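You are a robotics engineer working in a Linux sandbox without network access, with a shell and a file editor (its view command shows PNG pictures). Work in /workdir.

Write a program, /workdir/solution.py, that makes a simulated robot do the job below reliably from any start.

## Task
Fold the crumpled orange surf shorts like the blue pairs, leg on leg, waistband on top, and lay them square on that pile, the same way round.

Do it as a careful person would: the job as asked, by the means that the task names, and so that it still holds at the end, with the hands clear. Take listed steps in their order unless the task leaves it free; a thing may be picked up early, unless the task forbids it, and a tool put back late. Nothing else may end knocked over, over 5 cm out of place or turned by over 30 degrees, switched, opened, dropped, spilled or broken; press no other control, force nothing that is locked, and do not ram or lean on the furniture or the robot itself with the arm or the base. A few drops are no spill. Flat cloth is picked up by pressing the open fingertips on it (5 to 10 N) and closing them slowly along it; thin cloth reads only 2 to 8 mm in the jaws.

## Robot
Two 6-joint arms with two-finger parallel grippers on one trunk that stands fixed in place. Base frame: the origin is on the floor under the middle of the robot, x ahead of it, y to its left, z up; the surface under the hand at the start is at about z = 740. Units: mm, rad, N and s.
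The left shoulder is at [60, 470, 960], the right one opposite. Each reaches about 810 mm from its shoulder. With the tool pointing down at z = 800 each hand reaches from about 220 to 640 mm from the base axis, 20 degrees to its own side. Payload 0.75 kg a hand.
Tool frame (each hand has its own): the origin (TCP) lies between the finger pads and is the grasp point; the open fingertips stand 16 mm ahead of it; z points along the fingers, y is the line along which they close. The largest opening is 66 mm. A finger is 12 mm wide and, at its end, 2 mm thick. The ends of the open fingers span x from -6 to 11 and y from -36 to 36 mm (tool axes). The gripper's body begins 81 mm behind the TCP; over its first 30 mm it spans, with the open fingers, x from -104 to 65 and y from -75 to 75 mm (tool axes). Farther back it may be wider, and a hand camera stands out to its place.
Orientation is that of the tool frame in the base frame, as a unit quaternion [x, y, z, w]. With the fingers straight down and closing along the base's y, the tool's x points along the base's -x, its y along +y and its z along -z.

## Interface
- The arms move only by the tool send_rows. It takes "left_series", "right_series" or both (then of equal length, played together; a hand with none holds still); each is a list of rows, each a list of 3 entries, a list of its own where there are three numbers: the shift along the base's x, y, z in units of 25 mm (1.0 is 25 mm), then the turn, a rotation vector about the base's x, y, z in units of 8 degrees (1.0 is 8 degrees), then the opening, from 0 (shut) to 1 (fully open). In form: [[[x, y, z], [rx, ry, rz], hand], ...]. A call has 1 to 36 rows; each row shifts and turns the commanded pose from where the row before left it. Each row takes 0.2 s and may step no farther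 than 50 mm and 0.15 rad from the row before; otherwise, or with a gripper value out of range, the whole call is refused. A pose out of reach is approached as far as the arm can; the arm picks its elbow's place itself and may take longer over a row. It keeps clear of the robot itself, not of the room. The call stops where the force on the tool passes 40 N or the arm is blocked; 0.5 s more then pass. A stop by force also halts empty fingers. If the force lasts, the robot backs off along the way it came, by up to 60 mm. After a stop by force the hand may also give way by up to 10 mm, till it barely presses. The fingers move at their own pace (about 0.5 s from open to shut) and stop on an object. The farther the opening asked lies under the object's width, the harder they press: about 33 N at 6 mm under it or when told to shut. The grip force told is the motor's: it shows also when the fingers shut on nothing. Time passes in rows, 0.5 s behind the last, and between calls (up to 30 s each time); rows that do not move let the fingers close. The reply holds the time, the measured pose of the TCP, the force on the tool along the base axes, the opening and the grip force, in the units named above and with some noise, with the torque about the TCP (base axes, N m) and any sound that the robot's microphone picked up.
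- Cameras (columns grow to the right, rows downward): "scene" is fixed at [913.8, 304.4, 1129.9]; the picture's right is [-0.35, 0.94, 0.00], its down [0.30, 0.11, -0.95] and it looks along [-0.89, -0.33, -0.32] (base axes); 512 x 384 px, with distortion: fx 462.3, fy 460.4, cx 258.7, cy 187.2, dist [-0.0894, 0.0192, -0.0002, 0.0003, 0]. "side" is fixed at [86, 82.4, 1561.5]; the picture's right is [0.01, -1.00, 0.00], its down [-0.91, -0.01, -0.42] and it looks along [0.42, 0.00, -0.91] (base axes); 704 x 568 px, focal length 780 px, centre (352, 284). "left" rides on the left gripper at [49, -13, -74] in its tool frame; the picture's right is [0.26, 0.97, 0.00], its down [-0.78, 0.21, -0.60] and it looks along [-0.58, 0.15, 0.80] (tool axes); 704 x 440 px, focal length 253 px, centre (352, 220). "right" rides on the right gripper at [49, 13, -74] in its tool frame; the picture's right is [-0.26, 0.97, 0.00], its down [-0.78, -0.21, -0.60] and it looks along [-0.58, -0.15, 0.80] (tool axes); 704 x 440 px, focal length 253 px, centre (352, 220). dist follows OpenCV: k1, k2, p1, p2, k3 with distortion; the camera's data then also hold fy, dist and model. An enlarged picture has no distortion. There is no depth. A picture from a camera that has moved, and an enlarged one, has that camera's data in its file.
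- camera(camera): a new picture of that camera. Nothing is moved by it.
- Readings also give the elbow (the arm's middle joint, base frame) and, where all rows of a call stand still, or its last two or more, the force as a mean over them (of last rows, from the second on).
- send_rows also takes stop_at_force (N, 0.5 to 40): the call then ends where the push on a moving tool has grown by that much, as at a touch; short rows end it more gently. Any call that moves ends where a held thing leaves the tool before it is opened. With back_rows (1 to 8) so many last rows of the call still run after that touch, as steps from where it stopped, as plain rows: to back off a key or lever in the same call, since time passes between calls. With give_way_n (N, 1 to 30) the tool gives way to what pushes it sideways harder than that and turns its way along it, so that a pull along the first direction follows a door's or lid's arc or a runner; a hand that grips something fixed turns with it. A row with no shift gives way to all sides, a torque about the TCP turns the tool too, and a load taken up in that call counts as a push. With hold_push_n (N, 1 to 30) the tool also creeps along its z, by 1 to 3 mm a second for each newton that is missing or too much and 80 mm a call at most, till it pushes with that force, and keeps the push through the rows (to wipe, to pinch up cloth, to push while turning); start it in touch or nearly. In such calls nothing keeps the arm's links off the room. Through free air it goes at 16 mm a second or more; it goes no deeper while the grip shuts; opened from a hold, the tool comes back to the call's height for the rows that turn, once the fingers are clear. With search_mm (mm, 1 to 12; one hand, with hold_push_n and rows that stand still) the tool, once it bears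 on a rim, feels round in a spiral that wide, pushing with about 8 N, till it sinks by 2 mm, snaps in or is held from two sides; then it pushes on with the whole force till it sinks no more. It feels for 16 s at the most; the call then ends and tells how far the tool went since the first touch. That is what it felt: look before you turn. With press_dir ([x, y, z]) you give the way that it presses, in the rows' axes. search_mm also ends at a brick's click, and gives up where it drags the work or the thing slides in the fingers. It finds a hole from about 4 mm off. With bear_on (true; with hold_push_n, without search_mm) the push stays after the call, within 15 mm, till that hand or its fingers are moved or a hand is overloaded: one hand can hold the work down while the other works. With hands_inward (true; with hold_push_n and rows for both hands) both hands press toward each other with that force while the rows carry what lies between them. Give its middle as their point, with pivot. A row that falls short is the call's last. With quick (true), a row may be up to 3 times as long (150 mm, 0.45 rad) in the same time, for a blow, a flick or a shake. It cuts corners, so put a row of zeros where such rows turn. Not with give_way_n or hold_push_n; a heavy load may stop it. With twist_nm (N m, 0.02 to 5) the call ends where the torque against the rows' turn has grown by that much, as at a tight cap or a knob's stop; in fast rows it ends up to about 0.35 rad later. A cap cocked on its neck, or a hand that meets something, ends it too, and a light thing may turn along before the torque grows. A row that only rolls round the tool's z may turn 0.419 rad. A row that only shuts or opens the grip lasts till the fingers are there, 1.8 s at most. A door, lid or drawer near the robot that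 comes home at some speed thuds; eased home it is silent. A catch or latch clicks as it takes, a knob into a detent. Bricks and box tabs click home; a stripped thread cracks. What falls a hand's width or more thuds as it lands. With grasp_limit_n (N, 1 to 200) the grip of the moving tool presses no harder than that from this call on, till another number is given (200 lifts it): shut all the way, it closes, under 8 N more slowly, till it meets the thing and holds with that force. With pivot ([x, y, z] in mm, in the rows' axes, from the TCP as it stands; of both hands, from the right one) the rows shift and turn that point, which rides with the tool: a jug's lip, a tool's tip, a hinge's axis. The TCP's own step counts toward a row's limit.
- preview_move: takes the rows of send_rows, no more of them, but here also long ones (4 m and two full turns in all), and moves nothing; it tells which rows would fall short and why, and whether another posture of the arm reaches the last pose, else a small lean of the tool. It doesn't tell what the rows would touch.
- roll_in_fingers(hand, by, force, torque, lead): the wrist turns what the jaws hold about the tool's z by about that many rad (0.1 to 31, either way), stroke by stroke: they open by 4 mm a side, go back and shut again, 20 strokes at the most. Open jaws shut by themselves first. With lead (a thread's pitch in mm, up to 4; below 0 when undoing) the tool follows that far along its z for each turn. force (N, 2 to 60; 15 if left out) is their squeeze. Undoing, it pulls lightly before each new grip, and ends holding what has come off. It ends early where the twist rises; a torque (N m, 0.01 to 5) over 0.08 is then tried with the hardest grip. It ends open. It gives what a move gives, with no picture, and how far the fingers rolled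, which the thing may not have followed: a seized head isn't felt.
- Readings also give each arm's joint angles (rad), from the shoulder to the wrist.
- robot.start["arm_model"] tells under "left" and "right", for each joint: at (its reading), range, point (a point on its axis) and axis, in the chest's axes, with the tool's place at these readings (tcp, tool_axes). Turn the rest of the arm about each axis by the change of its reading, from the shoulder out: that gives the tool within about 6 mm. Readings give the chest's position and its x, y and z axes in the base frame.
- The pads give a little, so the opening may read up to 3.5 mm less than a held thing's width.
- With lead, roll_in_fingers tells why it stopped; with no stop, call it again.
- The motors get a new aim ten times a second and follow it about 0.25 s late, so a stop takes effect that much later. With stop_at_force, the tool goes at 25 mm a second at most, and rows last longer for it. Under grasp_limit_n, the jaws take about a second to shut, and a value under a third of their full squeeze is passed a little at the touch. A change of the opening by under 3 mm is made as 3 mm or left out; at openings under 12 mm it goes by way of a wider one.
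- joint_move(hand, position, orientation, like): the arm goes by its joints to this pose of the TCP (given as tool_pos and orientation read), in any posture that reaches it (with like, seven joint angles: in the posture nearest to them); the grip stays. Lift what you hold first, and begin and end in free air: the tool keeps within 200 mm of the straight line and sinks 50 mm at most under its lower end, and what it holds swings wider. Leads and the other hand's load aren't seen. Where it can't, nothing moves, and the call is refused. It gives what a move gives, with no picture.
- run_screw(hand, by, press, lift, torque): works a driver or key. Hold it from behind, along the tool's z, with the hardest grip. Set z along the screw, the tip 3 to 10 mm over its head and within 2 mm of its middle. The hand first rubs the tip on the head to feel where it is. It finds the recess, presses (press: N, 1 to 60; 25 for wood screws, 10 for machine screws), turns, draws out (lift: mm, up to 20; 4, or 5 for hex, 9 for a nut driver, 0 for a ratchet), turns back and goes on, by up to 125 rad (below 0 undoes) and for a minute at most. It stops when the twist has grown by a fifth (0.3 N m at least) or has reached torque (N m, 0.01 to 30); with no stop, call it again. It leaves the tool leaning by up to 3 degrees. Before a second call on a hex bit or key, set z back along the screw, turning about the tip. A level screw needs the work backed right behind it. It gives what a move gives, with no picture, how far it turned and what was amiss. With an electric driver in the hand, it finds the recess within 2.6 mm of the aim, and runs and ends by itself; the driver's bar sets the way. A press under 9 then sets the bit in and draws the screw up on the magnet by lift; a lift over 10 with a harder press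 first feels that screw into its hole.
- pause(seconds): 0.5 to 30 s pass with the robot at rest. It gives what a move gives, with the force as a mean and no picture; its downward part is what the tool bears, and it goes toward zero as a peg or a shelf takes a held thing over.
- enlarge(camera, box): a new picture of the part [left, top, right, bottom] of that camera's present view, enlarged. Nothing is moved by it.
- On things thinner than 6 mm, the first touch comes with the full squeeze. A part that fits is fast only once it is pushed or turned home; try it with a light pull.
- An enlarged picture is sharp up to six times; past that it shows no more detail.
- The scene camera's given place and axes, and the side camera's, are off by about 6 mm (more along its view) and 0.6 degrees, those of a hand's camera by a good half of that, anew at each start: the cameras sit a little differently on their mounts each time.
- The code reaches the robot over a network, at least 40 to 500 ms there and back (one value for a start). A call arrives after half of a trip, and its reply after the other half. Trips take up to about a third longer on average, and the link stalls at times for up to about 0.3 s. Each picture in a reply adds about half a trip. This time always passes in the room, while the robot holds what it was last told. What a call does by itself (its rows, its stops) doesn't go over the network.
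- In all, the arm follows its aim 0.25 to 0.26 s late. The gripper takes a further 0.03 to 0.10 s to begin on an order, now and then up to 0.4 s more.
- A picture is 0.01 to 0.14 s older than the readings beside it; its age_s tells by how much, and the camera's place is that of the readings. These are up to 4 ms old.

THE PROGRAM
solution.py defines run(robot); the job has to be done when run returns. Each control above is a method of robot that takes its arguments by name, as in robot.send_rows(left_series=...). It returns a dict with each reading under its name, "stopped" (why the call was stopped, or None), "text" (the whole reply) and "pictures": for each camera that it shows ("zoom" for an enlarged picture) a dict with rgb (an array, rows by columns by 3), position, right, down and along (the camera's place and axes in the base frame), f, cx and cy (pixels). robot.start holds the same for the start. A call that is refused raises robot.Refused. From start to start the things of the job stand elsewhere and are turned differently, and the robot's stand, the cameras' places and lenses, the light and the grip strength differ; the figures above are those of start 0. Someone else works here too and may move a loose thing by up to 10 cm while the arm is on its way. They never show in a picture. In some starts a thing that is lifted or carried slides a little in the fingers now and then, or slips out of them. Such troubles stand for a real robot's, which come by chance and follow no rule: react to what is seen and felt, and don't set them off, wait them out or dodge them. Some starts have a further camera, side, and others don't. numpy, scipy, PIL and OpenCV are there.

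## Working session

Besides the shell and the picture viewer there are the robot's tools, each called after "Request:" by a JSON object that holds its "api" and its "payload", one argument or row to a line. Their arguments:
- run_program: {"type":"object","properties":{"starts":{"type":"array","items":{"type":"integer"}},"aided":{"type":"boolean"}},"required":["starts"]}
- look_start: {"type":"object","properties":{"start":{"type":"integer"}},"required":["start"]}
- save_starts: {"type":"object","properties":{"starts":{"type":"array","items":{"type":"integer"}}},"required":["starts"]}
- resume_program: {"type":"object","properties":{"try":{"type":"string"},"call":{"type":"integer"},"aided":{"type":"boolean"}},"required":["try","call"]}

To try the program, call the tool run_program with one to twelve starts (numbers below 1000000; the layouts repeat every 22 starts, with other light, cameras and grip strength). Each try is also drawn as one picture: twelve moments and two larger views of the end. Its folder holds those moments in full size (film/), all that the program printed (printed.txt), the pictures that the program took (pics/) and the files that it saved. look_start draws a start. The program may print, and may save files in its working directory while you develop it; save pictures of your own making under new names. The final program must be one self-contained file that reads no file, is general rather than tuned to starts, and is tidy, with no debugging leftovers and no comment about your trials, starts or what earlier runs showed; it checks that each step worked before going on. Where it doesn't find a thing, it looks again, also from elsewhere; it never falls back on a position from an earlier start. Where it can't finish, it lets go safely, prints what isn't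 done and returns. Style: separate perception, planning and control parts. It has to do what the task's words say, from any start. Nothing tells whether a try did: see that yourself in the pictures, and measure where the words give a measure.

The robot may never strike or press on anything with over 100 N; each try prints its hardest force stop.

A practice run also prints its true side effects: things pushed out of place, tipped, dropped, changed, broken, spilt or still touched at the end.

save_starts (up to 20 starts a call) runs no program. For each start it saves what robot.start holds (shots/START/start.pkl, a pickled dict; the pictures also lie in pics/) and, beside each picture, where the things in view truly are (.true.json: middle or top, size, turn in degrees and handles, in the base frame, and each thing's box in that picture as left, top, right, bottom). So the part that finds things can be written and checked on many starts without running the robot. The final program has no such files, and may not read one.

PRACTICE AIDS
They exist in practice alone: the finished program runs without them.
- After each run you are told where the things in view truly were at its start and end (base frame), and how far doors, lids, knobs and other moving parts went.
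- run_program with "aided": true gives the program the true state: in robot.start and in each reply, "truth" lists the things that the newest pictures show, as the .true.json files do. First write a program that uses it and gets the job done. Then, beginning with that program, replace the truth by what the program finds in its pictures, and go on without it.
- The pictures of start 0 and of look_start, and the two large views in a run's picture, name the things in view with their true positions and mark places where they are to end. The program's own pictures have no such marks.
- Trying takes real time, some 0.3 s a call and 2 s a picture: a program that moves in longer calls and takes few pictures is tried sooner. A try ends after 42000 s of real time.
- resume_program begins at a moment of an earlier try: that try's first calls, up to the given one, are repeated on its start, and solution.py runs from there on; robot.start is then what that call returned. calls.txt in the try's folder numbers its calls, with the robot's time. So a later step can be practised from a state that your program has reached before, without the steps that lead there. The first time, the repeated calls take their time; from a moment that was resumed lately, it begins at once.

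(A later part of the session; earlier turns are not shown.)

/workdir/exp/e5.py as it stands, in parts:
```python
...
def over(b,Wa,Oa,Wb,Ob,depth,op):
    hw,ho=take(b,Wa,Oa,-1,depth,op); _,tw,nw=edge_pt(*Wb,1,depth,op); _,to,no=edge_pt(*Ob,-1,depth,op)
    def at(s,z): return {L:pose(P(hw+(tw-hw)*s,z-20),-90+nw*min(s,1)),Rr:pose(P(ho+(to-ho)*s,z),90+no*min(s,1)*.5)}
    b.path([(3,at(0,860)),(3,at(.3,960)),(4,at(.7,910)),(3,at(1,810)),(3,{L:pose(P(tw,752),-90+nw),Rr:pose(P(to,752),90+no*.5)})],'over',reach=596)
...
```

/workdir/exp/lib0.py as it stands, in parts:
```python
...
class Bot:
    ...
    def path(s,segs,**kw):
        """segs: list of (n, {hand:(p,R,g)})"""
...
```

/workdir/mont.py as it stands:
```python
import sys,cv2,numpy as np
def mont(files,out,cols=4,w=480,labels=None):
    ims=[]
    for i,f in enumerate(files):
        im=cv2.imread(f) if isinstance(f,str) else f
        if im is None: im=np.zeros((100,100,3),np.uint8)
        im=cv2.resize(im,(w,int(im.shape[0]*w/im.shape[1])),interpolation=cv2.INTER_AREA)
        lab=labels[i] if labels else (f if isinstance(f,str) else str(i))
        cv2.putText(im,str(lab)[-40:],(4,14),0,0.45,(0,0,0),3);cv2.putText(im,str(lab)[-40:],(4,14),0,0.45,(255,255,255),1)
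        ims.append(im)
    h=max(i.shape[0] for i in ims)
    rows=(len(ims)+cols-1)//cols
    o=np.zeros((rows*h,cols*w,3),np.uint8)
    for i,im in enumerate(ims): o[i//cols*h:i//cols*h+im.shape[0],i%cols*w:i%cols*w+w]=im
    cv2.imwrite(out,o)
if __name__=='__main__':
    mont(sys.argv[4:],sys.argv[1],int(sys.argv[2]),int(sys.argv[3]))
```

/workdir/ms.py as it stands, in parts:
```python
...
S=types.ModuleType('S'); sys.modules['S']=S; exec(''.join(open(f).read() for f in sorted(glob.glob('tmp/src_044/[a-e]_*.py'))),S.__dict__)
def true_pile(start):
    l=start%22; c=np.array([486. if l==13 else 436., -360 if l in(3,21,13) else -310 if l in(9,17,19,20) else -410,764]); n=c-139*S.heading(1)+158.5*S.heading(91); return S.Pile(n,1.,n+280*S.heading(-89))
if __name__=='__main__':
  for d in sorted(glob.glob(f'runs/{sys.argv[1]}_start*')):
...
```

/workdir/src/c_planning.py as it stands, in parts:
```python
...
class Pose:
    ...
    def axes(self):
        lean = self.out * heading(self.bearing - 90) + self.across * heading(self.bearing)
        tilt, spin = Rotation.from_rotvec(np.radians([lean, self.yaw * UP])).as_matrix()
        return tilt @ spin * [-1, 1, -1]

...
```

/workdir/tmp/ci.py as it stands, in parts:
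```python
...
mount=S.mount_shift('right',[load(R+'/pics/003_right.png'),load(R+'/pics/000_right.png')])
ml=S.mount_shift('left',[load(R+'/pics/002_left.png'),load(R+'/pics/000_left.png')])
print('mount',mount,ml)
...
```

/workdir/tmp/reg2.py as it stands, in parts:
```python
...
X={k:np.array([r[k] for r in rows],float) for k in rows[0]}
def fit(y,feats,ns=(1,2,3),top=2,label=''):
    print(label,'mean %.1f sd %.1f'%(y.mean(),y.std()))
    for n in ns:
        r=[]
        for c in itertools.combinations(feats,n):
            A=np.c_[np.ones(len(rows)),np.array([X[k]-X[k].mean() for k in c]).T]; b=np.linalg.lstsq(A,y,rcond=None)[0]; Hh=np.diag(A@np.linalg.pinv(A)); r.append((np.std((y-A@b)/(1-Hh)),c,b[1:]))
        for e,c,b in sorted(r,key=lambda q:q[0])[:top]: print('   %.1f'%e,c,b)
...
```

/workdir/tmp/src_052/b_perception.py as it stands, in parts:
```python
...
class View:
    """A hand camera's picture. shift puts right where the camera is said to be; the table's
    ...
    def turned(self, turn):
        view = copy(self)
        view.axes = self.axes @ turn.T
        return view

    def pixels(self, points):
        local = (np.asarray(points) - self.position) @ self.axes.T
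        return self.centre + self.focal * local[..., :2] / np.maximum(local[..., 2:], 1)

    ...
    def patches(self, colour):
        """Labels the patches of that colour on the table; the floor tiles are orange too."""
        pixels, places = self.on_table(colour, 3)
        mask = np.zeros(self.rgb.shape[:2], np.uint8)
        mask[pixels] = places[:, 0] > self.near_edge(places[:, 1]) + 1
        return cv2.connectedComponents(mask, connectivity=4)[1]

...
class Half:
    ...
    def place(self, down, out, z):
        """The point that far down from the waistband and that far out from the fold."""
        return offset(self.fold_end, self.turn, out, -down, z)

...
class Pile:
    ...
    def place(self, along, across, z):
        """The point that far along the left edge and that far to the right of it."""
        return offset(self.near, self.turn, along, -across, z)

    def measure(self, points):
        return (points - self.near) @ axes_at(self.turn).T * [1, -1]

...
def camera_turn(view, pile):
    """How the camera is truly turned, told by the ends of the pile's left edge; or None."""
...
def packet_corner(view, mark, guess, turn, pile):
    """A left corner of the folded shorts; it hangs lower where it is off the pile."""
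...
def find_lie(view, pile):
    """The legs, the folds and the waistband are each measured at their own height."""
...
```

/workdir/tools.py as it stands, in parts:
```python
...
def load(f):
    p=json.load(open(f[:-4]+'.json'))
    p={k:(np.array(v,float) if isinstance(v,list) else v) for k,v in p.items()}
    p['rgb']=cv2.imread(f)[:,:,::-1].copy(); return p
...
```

View /workdir/tmp/a2.png

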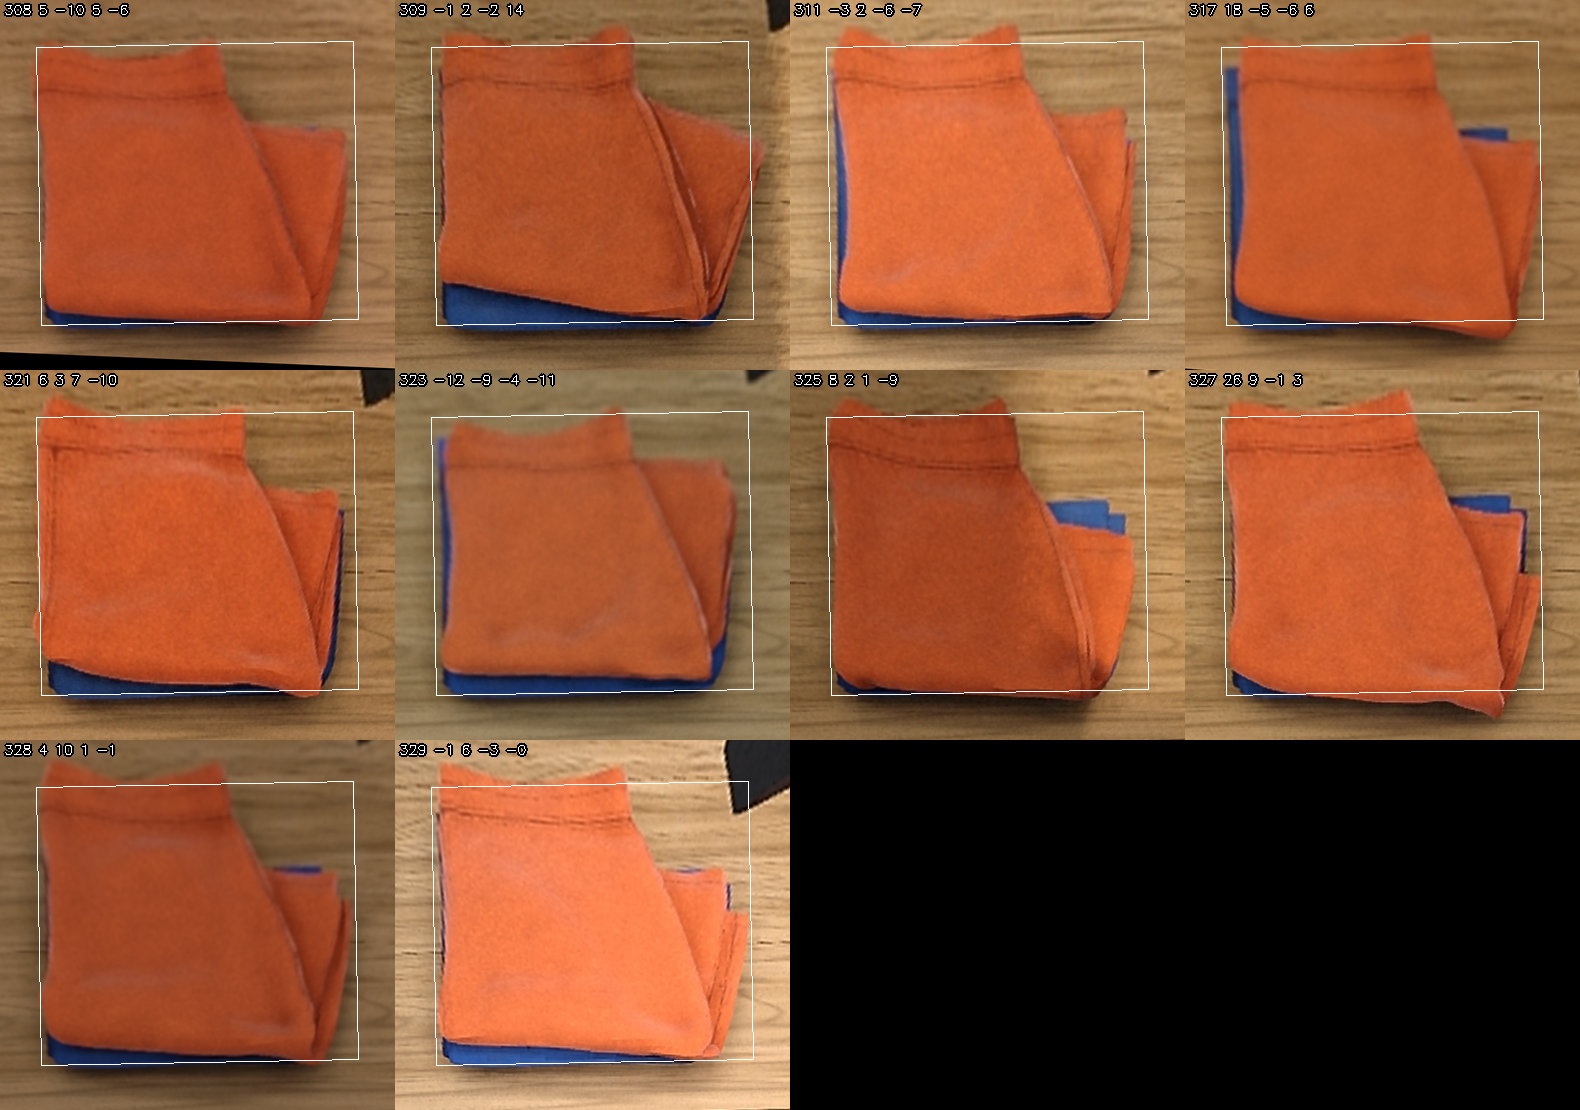

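```bash
cd /workdir && ls runs/052_start327 runs/052_start327/film; cat > tmp/lay2.py <<'E'
import sys,glob,json,numpy as np,collections,pickle,os
sys.path.insert(0,'.')
from ms import true_pile,S
from tools import load
D={}
if os.path.exists('tmp/lies.pkl'): D=pickle.load(open('tmp/lies.pkl','rb'))
for d in sorted(glob.glob('runs/04[0123479]_start*')+glob.glob('runs/05[2-9]_start*')+glob.glob('runs/06*_start*')):
    if d in D: continue
    s=int(d.split('start')[1]); P=true_pile(s)
    try:
        F=[f for f in sorted(glob.glob(d+'/pics/*right.png')) if json.load(open(f[:-4]+'.json'))['position'][2]>1150]
        V=lambda f:S.View(load(f),np.zeros(3),P.near[0]-42)
        first=[f for f in F if int(f[-13:-10])<32][-1]; T=S.camera_turn(V(first),P); D[d]=None
        for f in F:
            if int(f[-13:-10])>60:
                v=V(f).turned(T); lie=S.find_lie(v,P)
                if lie and lie.over['left']<60:
                    K=P.measure(S.packet_corner(v,S.PACKET_NEAR,P.place(15,10,0),1,P)); D[d]=dict(lie.over,hems=lie.hems,K=K[0],pic=f); break
    except Exception as e: print(d,e); D[d]=None
pickle.dump(D,open('tmp/lies.pkl','wb'))
B=collections.defaultdict(list)
for d,r in D.items():
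    if r: B[int(d.split('start')[1])%22].append((d[5:8],r))
for l in sorted(B):
    L=[r['near']+r['far'] for _,r in B[l]]
    print('%2d'%l,'y',int(true_pile(l).near[1]),'mean %4.0f |'%np.mean(L),'  '.join('%s L%3.0f w%3.0f h%3.0f'%(n[1:],r['near']+r['far'],r['left']+r['right'],r['hems']+r['near']) for n,r in B[l]))
E
python tmp/lay2.py; python tmp/reg2.py
```

```text
runs/052_start327:
calls.txt
film
film.png
pics
printed.txt
solution.py

runs/052_start327/film:
00_0s.png
01_11s.png
02_27s.png
03_40s.png
04_51s.png
05_68s.png
06_81s.png
07_107s.png
08_120s.png
09_135s.png
10_160s.png
11_177s.png
 0 y -253 mean   -9 | 41 L-16 w-10 h244  42 L-17 w-23 h222  43 L-15 w-11 h219  47 L -1 w  5 h209  49 L -0 w-12 h207  52 L -5 w -2 h202
 1 y -253 mean   -6 | 40 L -4 w-10 h215  43 L -8 w  1 h189  47 L-10 w  3 h191  52 L -1 w 13 h187
 2 y -253 mean    8 | 41 L  9 w -3 h209  43 L 10 w  8 h198  44 L  3 w -3 h204
 3 y -203 mean   -0 | 40 L -4 w-17 h225  43 L -0 w -2 h186  44 L  1 w -5 h195  49 L  1 w-15 h189  52 L  2 w-14 h207
 4 y -253 mean   -1 | 41 L  3 w  7 h172  42 L  4 w -2 h215  44 L -9 w-21 h227
 5 y -253 mean   -0 | 42 L  2 w -2 h216  44 L -3 w -7 h218
 6 y -253 mean   -5 | 40 L -9 w-15 h210  41 L  4 w-15 h231  42 L-12 w-17 h228  44 L -3 w -9 h229  49 L -4 w-14 h194
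 7 y -253 mean   -5 | 40 L  4 w -6 h209  43 L -9 w -8 h229  44 L -9 w -5 h211
 8 y -253 mean   -2 | 40 L  3 w -4 h197  42 L -5 w  6 h192  44 L -4 w-14 h191
 9 y -153 mean    7 | 40 L 12 w -5 h229  43 L  2 w -4 h220  44 L  2 w -6 h227  47 L  8 w -3 h221  49 L  3 w-12 h215  52 L 15 w -5 h207
10 y -253 mean  -12 | 42 L-11 w-10 h223  44 L-13 w-25 h216
11 y -253 mean   -5 | 40 L -5 w -6 h206  43 L-10 w-10 h202  44 L -1 w -0 h203
12 y -253 mean    1 | 42 L  3 w -6 h214  44 L -1 w -6 h191
13 y -203 mean  -10 | 40 L -1 w-25 h219  41 L-17 w-31 h229  42 L-21 w-21 h227  43 L-26 w-38 h216  44 L-25 w-25 h216  47 L -7 w-22 h203  49 L -9 w-23 h218  49 L  8 w -9 h212  52 L  9 w -4 h212
14 y -253 mean   -2 | 40 L-10 w-19 h220  43 L -1 w -0 h206  47 L  6 w -0 h216
15 y -253 mean  -16 | 40 L -9 w -8 h218  43 L-12 w -7 h215  47 L -9 w-13 h210  49 L-27 w-22 h237  52 L-23 w-13 h211
16 y -253 mean   -6 | 41 L-10 w-16 h212  42 L-11 w -9 h203  47 L  3 w -5 h200
17 y -153 mean   11 | 41 L  7 w -6 h214  47 L 10 w  5 h172  49 L 15 w-12 h191  52 L 10 w -8 h174
18 y -253 mean  -11 | 42 L-33 w-31 h233  43 L -5 w-10 h217  47 L-11 w-15 h221  49 L  5 w-24 h216
19 y -153 mean   15 | 40 L  3 w-27 h223  41 L 10 w  2 h205  42 L 12 w -7 h219  47 L 12 w  4 h212  49 L 22 w -5 h211  52 L 33 w  2 h213
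20 y -153 mean    6 | 41 L -3 w-18 h204  47 L  6 w-17 h176  49 L  7 w -5 h209  52 L 14 w -0 h198
21 y -203 mean    5 | 40 L 14 w -1 h222  42 L -9 w-24 h222  43 L  3 w-19 h210  47 L  2 w -7 h215  49 L 15 w  4 h225  52 L  5 w -3 h195
width mean -15.7 sd 12.0
   9.7 ('Wd',) [1.04]
   10.8 ('x',) [-0.27]
   9.6 ('Wd', 'Wo') [ 0.92 -0.71]
   9.7 ('x', 'Wd') [-0.1   0.84]
  with hidden mean -15.7 sd 12.0
   9.2 ('eWy',) [-0.96]
   8.9 ('Wd', 'eWy') [ 0.5  -0.67]
   8.6 ('Wd', 'eNy', 'eO') [ 1.01 -0.52  0.32]
length mean -1.1 sd 11.4
   10.9 ('lean',) [0.75]
   11.4 ('turn',) [1.2]
   10.4 ('x', 'lean') [-0.19  1.04]
   10.5 ('turn', 'lean') [1.5  0.85]
  with hidden mean -1.1 sd 11.4
   10.6 ('eNx',) [0.83]
   9.7 ('lean', 'eWy') [ 0.96 -0.63]
   9.5 ('lean', 'eNy', 'eny') [ 0.69 -0.8   0.89]
NK mean 255.8 sd 9.6
   9.4 ('lean',) [0.6]
   9.4 ('D',) [-0.28]
   9.0 ('x', 'lean') [-0.16  0.86]
   9.1 ('D', 'lean') [-0.27  0.58]
  with hidden mean 255.8 sd 9.6
   8.4 ('eNy',) [-0.77]
   7.7 ('lean', 'eNy') [ 0.67 -0.81]
   7.5 ('lean', 'eNy', 'eny') [ 0.55 -0.83  0.85]
Wg mean 237.6 sd 12.9
   11.2 ('side',) [-0.56]
   11.5 ('turn',) [3.]
   10.9 ('x', 'lean') [-0.37  0.79]
   10.9 ('x', 'side') [-0.16 -0.39]
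  with hidden mean 237.6 sd 12.9
   11.2 ('side',) [-0.56]
   10.1 ('eWy', 'eny') [-0.88  1.55]
   9.4 ('roll', 'lean', 'eWy') [ 2.47  0.76 -1.06]
tipg mean 27.1 sd 5.9
   5.4 ('roll',) [-1.15]
   5.4 ('side',) [0.2]
   5.2 ('x', 'roll') [ 0.08 -0.97]
   5.2 ('Wd', 'roll') [-0.22 -1.09]
  with hidden mean 27.1 sd 5.9
   5.2 ('ehx',) [-0.62]
   4.8 ('x', 'ehx') [ 0.09 -0.58]
   4.8 ('x', 'roll', 'ehx') [ 0.11  1.05 -1.03]
57 {'turn': (np.float64(-4.2), np.float64(2.4)), 'x': (np.float64(297.9), np.float64(22.4)), 'gap': (np.float64(383.1), np.float64(8.2)), 'Wd': (np.float64(-2.1), np.float64(7.1)), 'Wo': (np.float64(185.8), np.float64(3.3)), 'D': (np.float64(556.7), np.float64(11.1)), 'side': (np.float64(485.0), np.float64(12.9)), 'span': (np.float64(190.5), np.float64(7.2)), 'roll': (np.float64(-1.6), np.float64(2.4)), 'lean': (np.float64(5.8), np.float64(5.5)), 'eNy': (np.float64(10.9), np.float64(6.7)), 'eWy': (np.float64(11.1), np.float64(8.4)), 'eNx': (np.float64(-13.9), np.float64(6.0)), 'eO': (np.float64(-3.2), np.float64(10.8)), 'dW': (np.float64(15.1), np.float64(6.2)), 'ehy': (np.float64(-6.6), np.float64(3.8)), 'ehx': (np.float64(1.5), np.float64(5.0)), 'eny': (np.float64(1.0), np.float64(3.2))}
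```

```bash
cd /workdir && cat > tmp/reg4.py <<'E'
import sys; sys.path.insert(0,'tmp'); sys.path.insert(0,'.')
from reg2 import *
from ms import true_pile
X['py']=np.array([true_pile(int(n.split('start')[1])).near[1] for n in names]); X['y']=X['py']+X['gap']
X['px']=np.array([true_pile(int(n.split('start')[1])).near[0] for n in names])
obs=['turn','x','gap','Wd','Wo','D','side','span','roll','lean','py','y','px']; hid=['eNy','eWy','eNx','eO','dW','ehy','ehx','eny']
dH=X['H']-277; dF=X['F']-252
for n,y in (('width',X['width']-1.4*(dH-dF)),('length',X['length']-0.6*dH-0.4*dF),('plen',X['plen']-0.6*dH-0.4*dF),('NK',X['NK']-dF),('Wg',X['Wg']-dH),('tipg',X['tipg']),('hems',X['hems']+dH)):
    fit(y,obs,(1,2,3),2,n); fit(y,obs+hid,(3,),1,'  with hidden')
for g in sorted(set(zip(X['px'].round(),X['py'].round()))):
    m=(X['px'].round()==g[0])&(X['py'].round()==g[1])
    print(g,m.sum(),' '.join('%s %.1f'%(k,v[m].mean()) for k,v in dict(L=X['length']-0.6*dH-0.4*dF,w=X['width']-1.4*(dH-dF),NK=X['NK']-dF,Wg=X['Wg']-dH,tipg=X['tipg'],hems=X['hems']+dH,eNy=X['eNy'],eWy=X['eWy'],Wd=X['Wd'],side=X['side'],span=X['span'],NK0=X['NK0']-dF).items()))
E
python tmp/reg4.py
```

```text
width mean -15.7 sd 12.0
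   9.7 ('Wd',) [1.]
   10.8 ('x',) [-0.3]
   9.6 ('Wd', 'Wo') [ 0.9 -0.7]
   9.7 ('x', 'Wd') [-0.1  0.8]
   9.5 ('turn', 'Wo', 'D') [ 3.4 -1.   0.5]
   9.6 ('Wd', 'Wo', 'roll') [ 0.9 -0.8 -0.9]
  with hidden mean -15.7 sd 12.0
   8.6 ('Wd', 'eNy', 'eO') [ 1.  -0.5  0.3]
length mean -1.1 sd 11.4
   10.2 ('y',) [0.1]
   10.4 ('py',) [0.1]
   10.0 ('turn', 'y') [1.2 0.1]
   10.1 ('turn', 'py') [1.3 0.1]
   10.1 ('turn', 'span', 'y') [1.3 0.2 0.1]
   10.1 ('turn', 'roll', 'y') [ 1.5 -0.8  0.1]
  with hidden mean -1.1 sd 11.4
   9.4 ('side', 'y', 'eO') [-0.4  0.2  0.5]
plen mean -0.8 sd 11.2
   10.2 ('y',) [0.1]
   10.2 ('turn',) [2.1]
   8.9 ('turn', 'y') [2.1 0.1]
   9.0 ('turn', 'py') [2.2 0.1]
   9.0 ('turn', 'Wo', 'y') [ 2.  -0.3  0.1]
   9.0 ('turn', 'gap', 'y') [2.1 0.  0.1]
  with hidden mean -0.8 sd 11.2
   8.6 ('turn', 'y', 'dW') [ 1.5  0.1 -0.5]
NK mean 255.8 sd 9.6
   8.1 ('y',) [0.1]
   8.3 ('py',) [0.1]
   8.0 ('D', 'y') [-0.2  0.1]
   8.0 ('side', 'y') [-0.2  0.1]
   7.9 ('D', 'span', 'y') [-0.2  0.3  0.1]
   7.9 ('side', 'span', 'y') [-0.2  0.3  0.2]
  with hidden mean 255.8 sd 9.6
   6.9 ('py', 'eNy', 'eny') [ 0.1 -0.7  0.5]
Wg mean 237.6 sd 12.9
   11.2 ('side',) [-0.6]
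   11.5 ('px',) [-0.4]
   10.5 ('py', 'px') [ 0.1 -0.5]
   10.5 ('x', 'py') [-0.3  0.1]
   9.9 ('side', 'py', 'px') [-0.3  0.1 -0.3]
   10.0 ('side', 'y', 'px') [-0.3  0.1 -0.3]
  with hidden mean 237.6 sd 12.9
   9.4 ('roll', 'py', 'eWy') [ 2.   0.1 -1. ]
tipg mean 27.1 sd 5.9
   5.4 ('roll',) [-1.2]
   5.4 ('side',) [0.2]
   5.2 ('x', 'roll') [ 0.1 -1. ]
   5.2 ('Wd', 'roll') [-0.2 -1.1]
   5.2 ('Wd', 'span', 'roll') [-0.2 -0.1 -1.3]
   5.2 ('x', 'span', 'roll') [ 0.1 -0.1 -1.1]
  with hidden mean 27.1 sd 5.9
   4.8 ('x', 'roll', 'ehx') [ 0.1  1.  -1. ]
hems mean 218.7 sd 12.9
   13.2 ('px',) [0.1]
   13.2 ('x',) [0.1]
   13.3 ('roll', 'px') [0.9 0.1]
   13.3 ('span', 'px') [-0.3  0.1]
   13.3 ('roll', 'lean', 'py') [ 1.1  1.  -0.1]
   13.4 ('span', 'lean', 'py') [-0.3  0.8 -0.1]
  with hidden mean 218.7 sd 12.9
   11.6 ('eNy', 'eO', 'ehy') [ 0.9 -0.2  0.7]
(np.float64(294.0), np.float64(-254.0)) 33 L -4.9 w -12.3 NK 251.6 Wg 236.4 tipg 25.5 hems 219.1 eNy 10.7 eWy 9.5 Wd -0.2 side 482.7 span 191.4 NK0 244.6
(np.float64(294.0), np.float64(-204.0)) 7 L 5.8 w -16.7 NK 265.0 Wg 242.7 tipg 30.0 hems 213.4 eNy 9.3 eWy 8.9 Wd -2.3 side 489.1 span 190.1 NK0 258.5
(np.float64(294.0), np.float64(-154.0)) 11 L 8.9 w -16.5 NK 264.7 Wg 249.0 tipg 26.1 hems 218.8 eNy 7.5 eWy 8.8 Wd -1.5 side 477.8 span 185.7 NK0 257.6
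(np.float64(344.0), np.float64(-204.0)) 6 L -6.7 w -31.6 NK 251.8 Wg 217.7 tipg 34.2 hems 222.7 eNy 20.3 eWy 27.2 Wd -13.0 side 505.5 span 194.7 NK0 251.6
```

```bash
cd /workdir && cat >> tmp/reg4.py <<'E'
np.set_printoptions(precision=2)
print('-----')
c=-0.7*np.clip(X['Wd'],-18,3)
for n,y in (('length',X['length']-0.6*dH-0.4*dF+0.6*c),('plen',X['plen']-0.6*dH-0.4*dF+0.6*c),('width',X['width']-1.4*(dH-dF)+1.4*c)): fit(y,obs,(1,2,3),3,n)
y=X['length']-0.6*dH-0.4*dF+0.6*c-0.14*(X['y']-143)
print(y.mean(),y.std())
for n,v,t,wd in sorted(zip(names,y,X['turn'],X['Wd']),key=lambda q:q[2]): print(n,int(n.split('start')[1])%22,'%.0f'%v,t,wd,end=' | ')
E
python tmp/reg4.py | sed -n '/-----/,$p'
```

```text
-----
length mean 0.2 sd 11.2
   10.0 ('y',) [0.14]
   10.1 ('py',) [0.14]
   10.5 ('lean',) [0.84]
   10.1 ('span', 'y') [0.18 0.15]
   10.1 ('turn', 'y') [0.5  0.14]
   10.1 ('D', 'y') [-0.11  0.14]
   10.2 ('turn', 'span', 'y') [0.66 0.24 0.15]
   10.2 ('D', 'roll', 'y') [-0.25 -1.03  0.13]
   10.2 ('D', 'span', 'y') [-0.13  0.22  0.15]
plen mean 0.5 sd 10.5
   9.4 ('y',) [0.13]
   9.6 ('py',) [0.13]
   10.1 ('lean',) [0.69]
   8.8 ('turn', 'y') [1.45 0.13]
   8.9 ('turn', 'py') [1.57 0.13]
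   9.1 ('side', 'y') [-0.22  0.13]
   9.0 ('turn', 'D', 'y') [ 1.34 -0.04  0.13]
   9.0 ('turn', 'gap', 'py') [1.48 0.1  0.13]
   9.0 ('turn', 'gap', 'y') [ 1.48 -0.04  0.13]
width mean -12.6 sd 9.9
   9.9 ('Wo',) [-0.73]
   9.9 ('x',) [-0.11]
   10.0 ('Wd',) [0.31]
   9.8 ('turn', 'D') [1.64 0.3 ]
   9.8 ('turn', 'roll') [ 1.44 -1.36]
   9.8 ('turn', 'side') [2.75 0.42]
   9.7 ('turn', 'Wo', 'roll') [ 1.25 -0.7  -1.45]
   9.7 ('turn', 'Wo', 'side') [ 2.58 -0.66  0.42]
   9.7 ('turn', 'Wo', 'D') [ 1.44 -0.61  0.29]
-2.192610561338506 9.694510477321211
042_start79 13 -19 -11.0 -9.0 | 043_start123 13 -16 -10.0 -19.0 | 049_start255 13 -7 -9.0 -16.0 | 042_start87 21 -3 -8.0 -11.0 | 040_start35 13 13 -7.0 -15.0 | 042_start84 18 -21 -6.0 -11.0 | 043_start91 3 6 -6.0 -6.0 | 049_start248 6 3 -6.0 -12.0 | 049_start277 13 12 -6.0 -11.0 | 040_start36 14 -11 -5.0 -10.0 | 040_start37 15 -10 -5.0 7.0 | 041_start35 13 -9 -5.0 -8.0 | 041_start46 2 18 -5.0 -2.0 | 041_start61 17 -2 -5.0 -8.0 | 042_start66 0 -7 -5.0 -9.0 | 042_start76 10 -8 -5.0 1.0 | 042_start78 12 13 -5.0 -3.0 | 042_start82 16 -7 -5.0 -5.0 | 043_start103 15 -16 -5.0 8.0 | 043_start90 2 17 -5.0 -6.0 | 043_start95 7 -2 -5.0 6.0 | 043_start97 9 -17 -5.0 1.0 | 043_start99 11 -0 -5.0 -3.0 | 049_start242 0 8 -5.0 -4.0 | 049_start245 3 4 -5.0 -6.0 | 049_start251 9 -6 -5.0 1.0 | 049_start259 17 10 -5.0 -12.0 | 049_start260 18 3 -5.0 -4.0 | 049_start263 21 2 -5.0 -1.0 | 049_start279 15 -24 -5.0 9.0 | 040_start29 7 8 -4.0 9.0 | 040_start31 9 -4 -4.0 -2.0 | 041_start44 0 -18 -4.0 -5.0 | 043_start102 14 7 -4.0 -4.0 | 043_start109 21 2 -4.0 2.0 | 043_start88 0 -5 -4.0 -3.0 | 043_start89 1 3 -4.0 -3.0 | 040_start23 1 -0 -3.0 -6.0 | 040_start25 3 -11 -3.0 3.0 | 040_start43 21 8 -3.0 3.0 | 040_start50 6 -11 -3.0 -3.0 | 041_start60 16 -9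 -3.0 1.0 | 043_start106 18 1 -3.0 -1.0 | 049_start261 19 11 -3.0 -2.0 | 040_start33 11 -6 -2.0 7.0 | 040_start41 19 -9 -2.0 -2.0 | 040_start52 8 4 -2.0 10.0 | 041_start50 6 -2 -2.0 -4.0 | 042_start72 6 -10 -2.0 -1.0 | 042_start74 8 3 -2.0 6.0 | 042_start85 19 4 -2.0 2.0 | 049_start262 20 -5 -2.0 -2.0 | 041_start64 20 -14 -1.0 0.0 | 042_start71 5 2 -1.0 4.0 | 041_start41 19 2 -0.0 7.0 | 042_start70 4 2 -0.0 9.0 | 041_start48 4 -3 4.0 16.0 | 
```

```bash
cd /workdir && cat > tmp/mp.py <<'E'
"""minor patches in all hand pictures of recent runs: which of them would count, and where they lie"""
import sys,glob,types,re
sys.path.insert(0,'.')
from tools import *
from ms import true_pile
from multiprocessing import Pool
S=types.ModuleType('S'); sys.modules['S']=S; exec(''.join(open(f).read() for f in sorted(glob.glob('tmp/src_052/[a-e]_*.py'))),S.__dict__)
cv2.setNumThreads(1)
def one(f):
    s=int(re.search(r'start(\d+)',f)[1]); P=true_pile(s); n=int(f.split('/')[-1][:3])
    if n<4: return []
    v=S.View(load(f),np.zeros(3),P.near[0]-42 if n>25 else -np.inf); out=[]
    for name in ('orange',) if n>30 else ('blue',):
        L=v.patches(getattr(S,name)); z=755
        X,Y=np.meshgrid(np.arange(200,760,3.),np.arange(-700,520,3.),indexing='ij'); G=np.stack([X,Y,np.full_like(X,z)],-1).reshape(-1,3)
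        ok=((G-v.position)@v.axes[2]>5)&(np.hypot(*(G-v.position)[:,:2].T)<(v.position[2]-z)*1.6+60); G=G[ok]
        u,w=v.pixels(G).astype(int).T; m=(u>=0)&(u<704)&(w>=0)&(w<440); lab=L[w[m],u[m]]; G=G[m]
        votes=np.bincount(lab,minlength=2); votes[0]=0
        if votes.max()==0: continue
        main=votes.argmax(); dist=cv2.distanceTransform((L!=main).astype(np.uint8),cv2.DIST_L2,3)
        for l in np.nonzero(votes*9>150)[0]:
            if l!=main: out.append((f,name,int(l),int(votes[l]*9),G[lab==l].mean(0)[:2].round().tolist(),float(dist[L==l].min()),np.mean(np.nonzero(L==l),1)[::-1].tolist()))
    return out
if __name__=='__main__':
    F=[f for r in ('044','047','049','052') for f in sorted(glob.glob(f'runs/{r}_start*/pics/*.png')) if f.endswith(('left.png','right.png'))]
    R=[x for r in Pool(4).map(one,F,20) for x in r]; pickle.dump(R,open('tmp/mp.pkl','wb')); print(len(F),len(R))
E
nproc; time python tmp/mp.py; python - <<'E'
import pickle,numpy as np
R=pickle.load(open('/workdir/tmp/mp.pkl','rb'))
for c in('orange','blue'):
    d=np.array([r[5] for r in R if r[1]==c]); print(c,len(d),np.histogram(d,[0,3,6,10,20,40,80,150,999])[0])
E
```

```text
2
2218 1184
orange 1038 [ 50 106  77  37  79 356 230 103]
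blue 146 [  4   4   1   0 114   8  13   2]
real	2m36.199s
user	4m24.716s
sys	0m29.394s
```

```bash
cd /workdir && cat > tmp/mp2.py <<'E'
import sys; sys.path.insert(0,'.'); sys.path.insert(0,'tmp')
from mp import *
R=pickle.load(open('tmp/mp.pkl','rb')); out=[]
# false patches are told by their colour against the main patch's
def col(r):
    f=r[0]; s=int(re.search(r'start(\d+)',f)[1]); P=true_pile(s); n=int(f.split('/')[-1][:3]); v=S.View(load(f),np.zeros(3),P.near[0]-42 if n>25 else -np.inf)
    L=v.patches(getattr(S,r[1])); main=np.bincount(L.ravel())[1:].argmax()+1; c=lambda l:(lambda m:m[1:]/m[0] if r[1]=='orange' else m[:2]/m[2])(np.median(v.rgb[L==l],0)+1.)
    im=v.rgb[:,:,::-1].copy(); cv2.drawContours(im,cv2.findContours((L==r[2]).astype(np.uint8),0,1)[0],-1,(0,255,0),2)
    return np.abs(c(r[2])-c(main)).sum(),cv2.resize(im,(264,165),interpolation=cv2.INTER_AREA)
if __name__=='__main__':
    C=Pool(2).map(col,R,20); pickle.dump(C,open('tmp/mp2.pkl','wb'))
    d=np.array([c[0] for c in C]); print(np.histogram(d,[0,.05,.1,.15,.2,.3,.4,1,9])[0]); o=np.argsort(-d)[:96:2]
    mont([C[i][1] for i in o],'tmp/a2.png',6,264,[R[i][0].split('start')[1].replace('/pics/',' ')[:9]+' %d %.2f'%(R[i][3],d[i]) for i in o])
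E
time python tmp/mp2.py
```

```text
[281 233 246 236 146  18  24   0]
real	1m28.900s
user	2m30.825s
sys	0m14.881s
```

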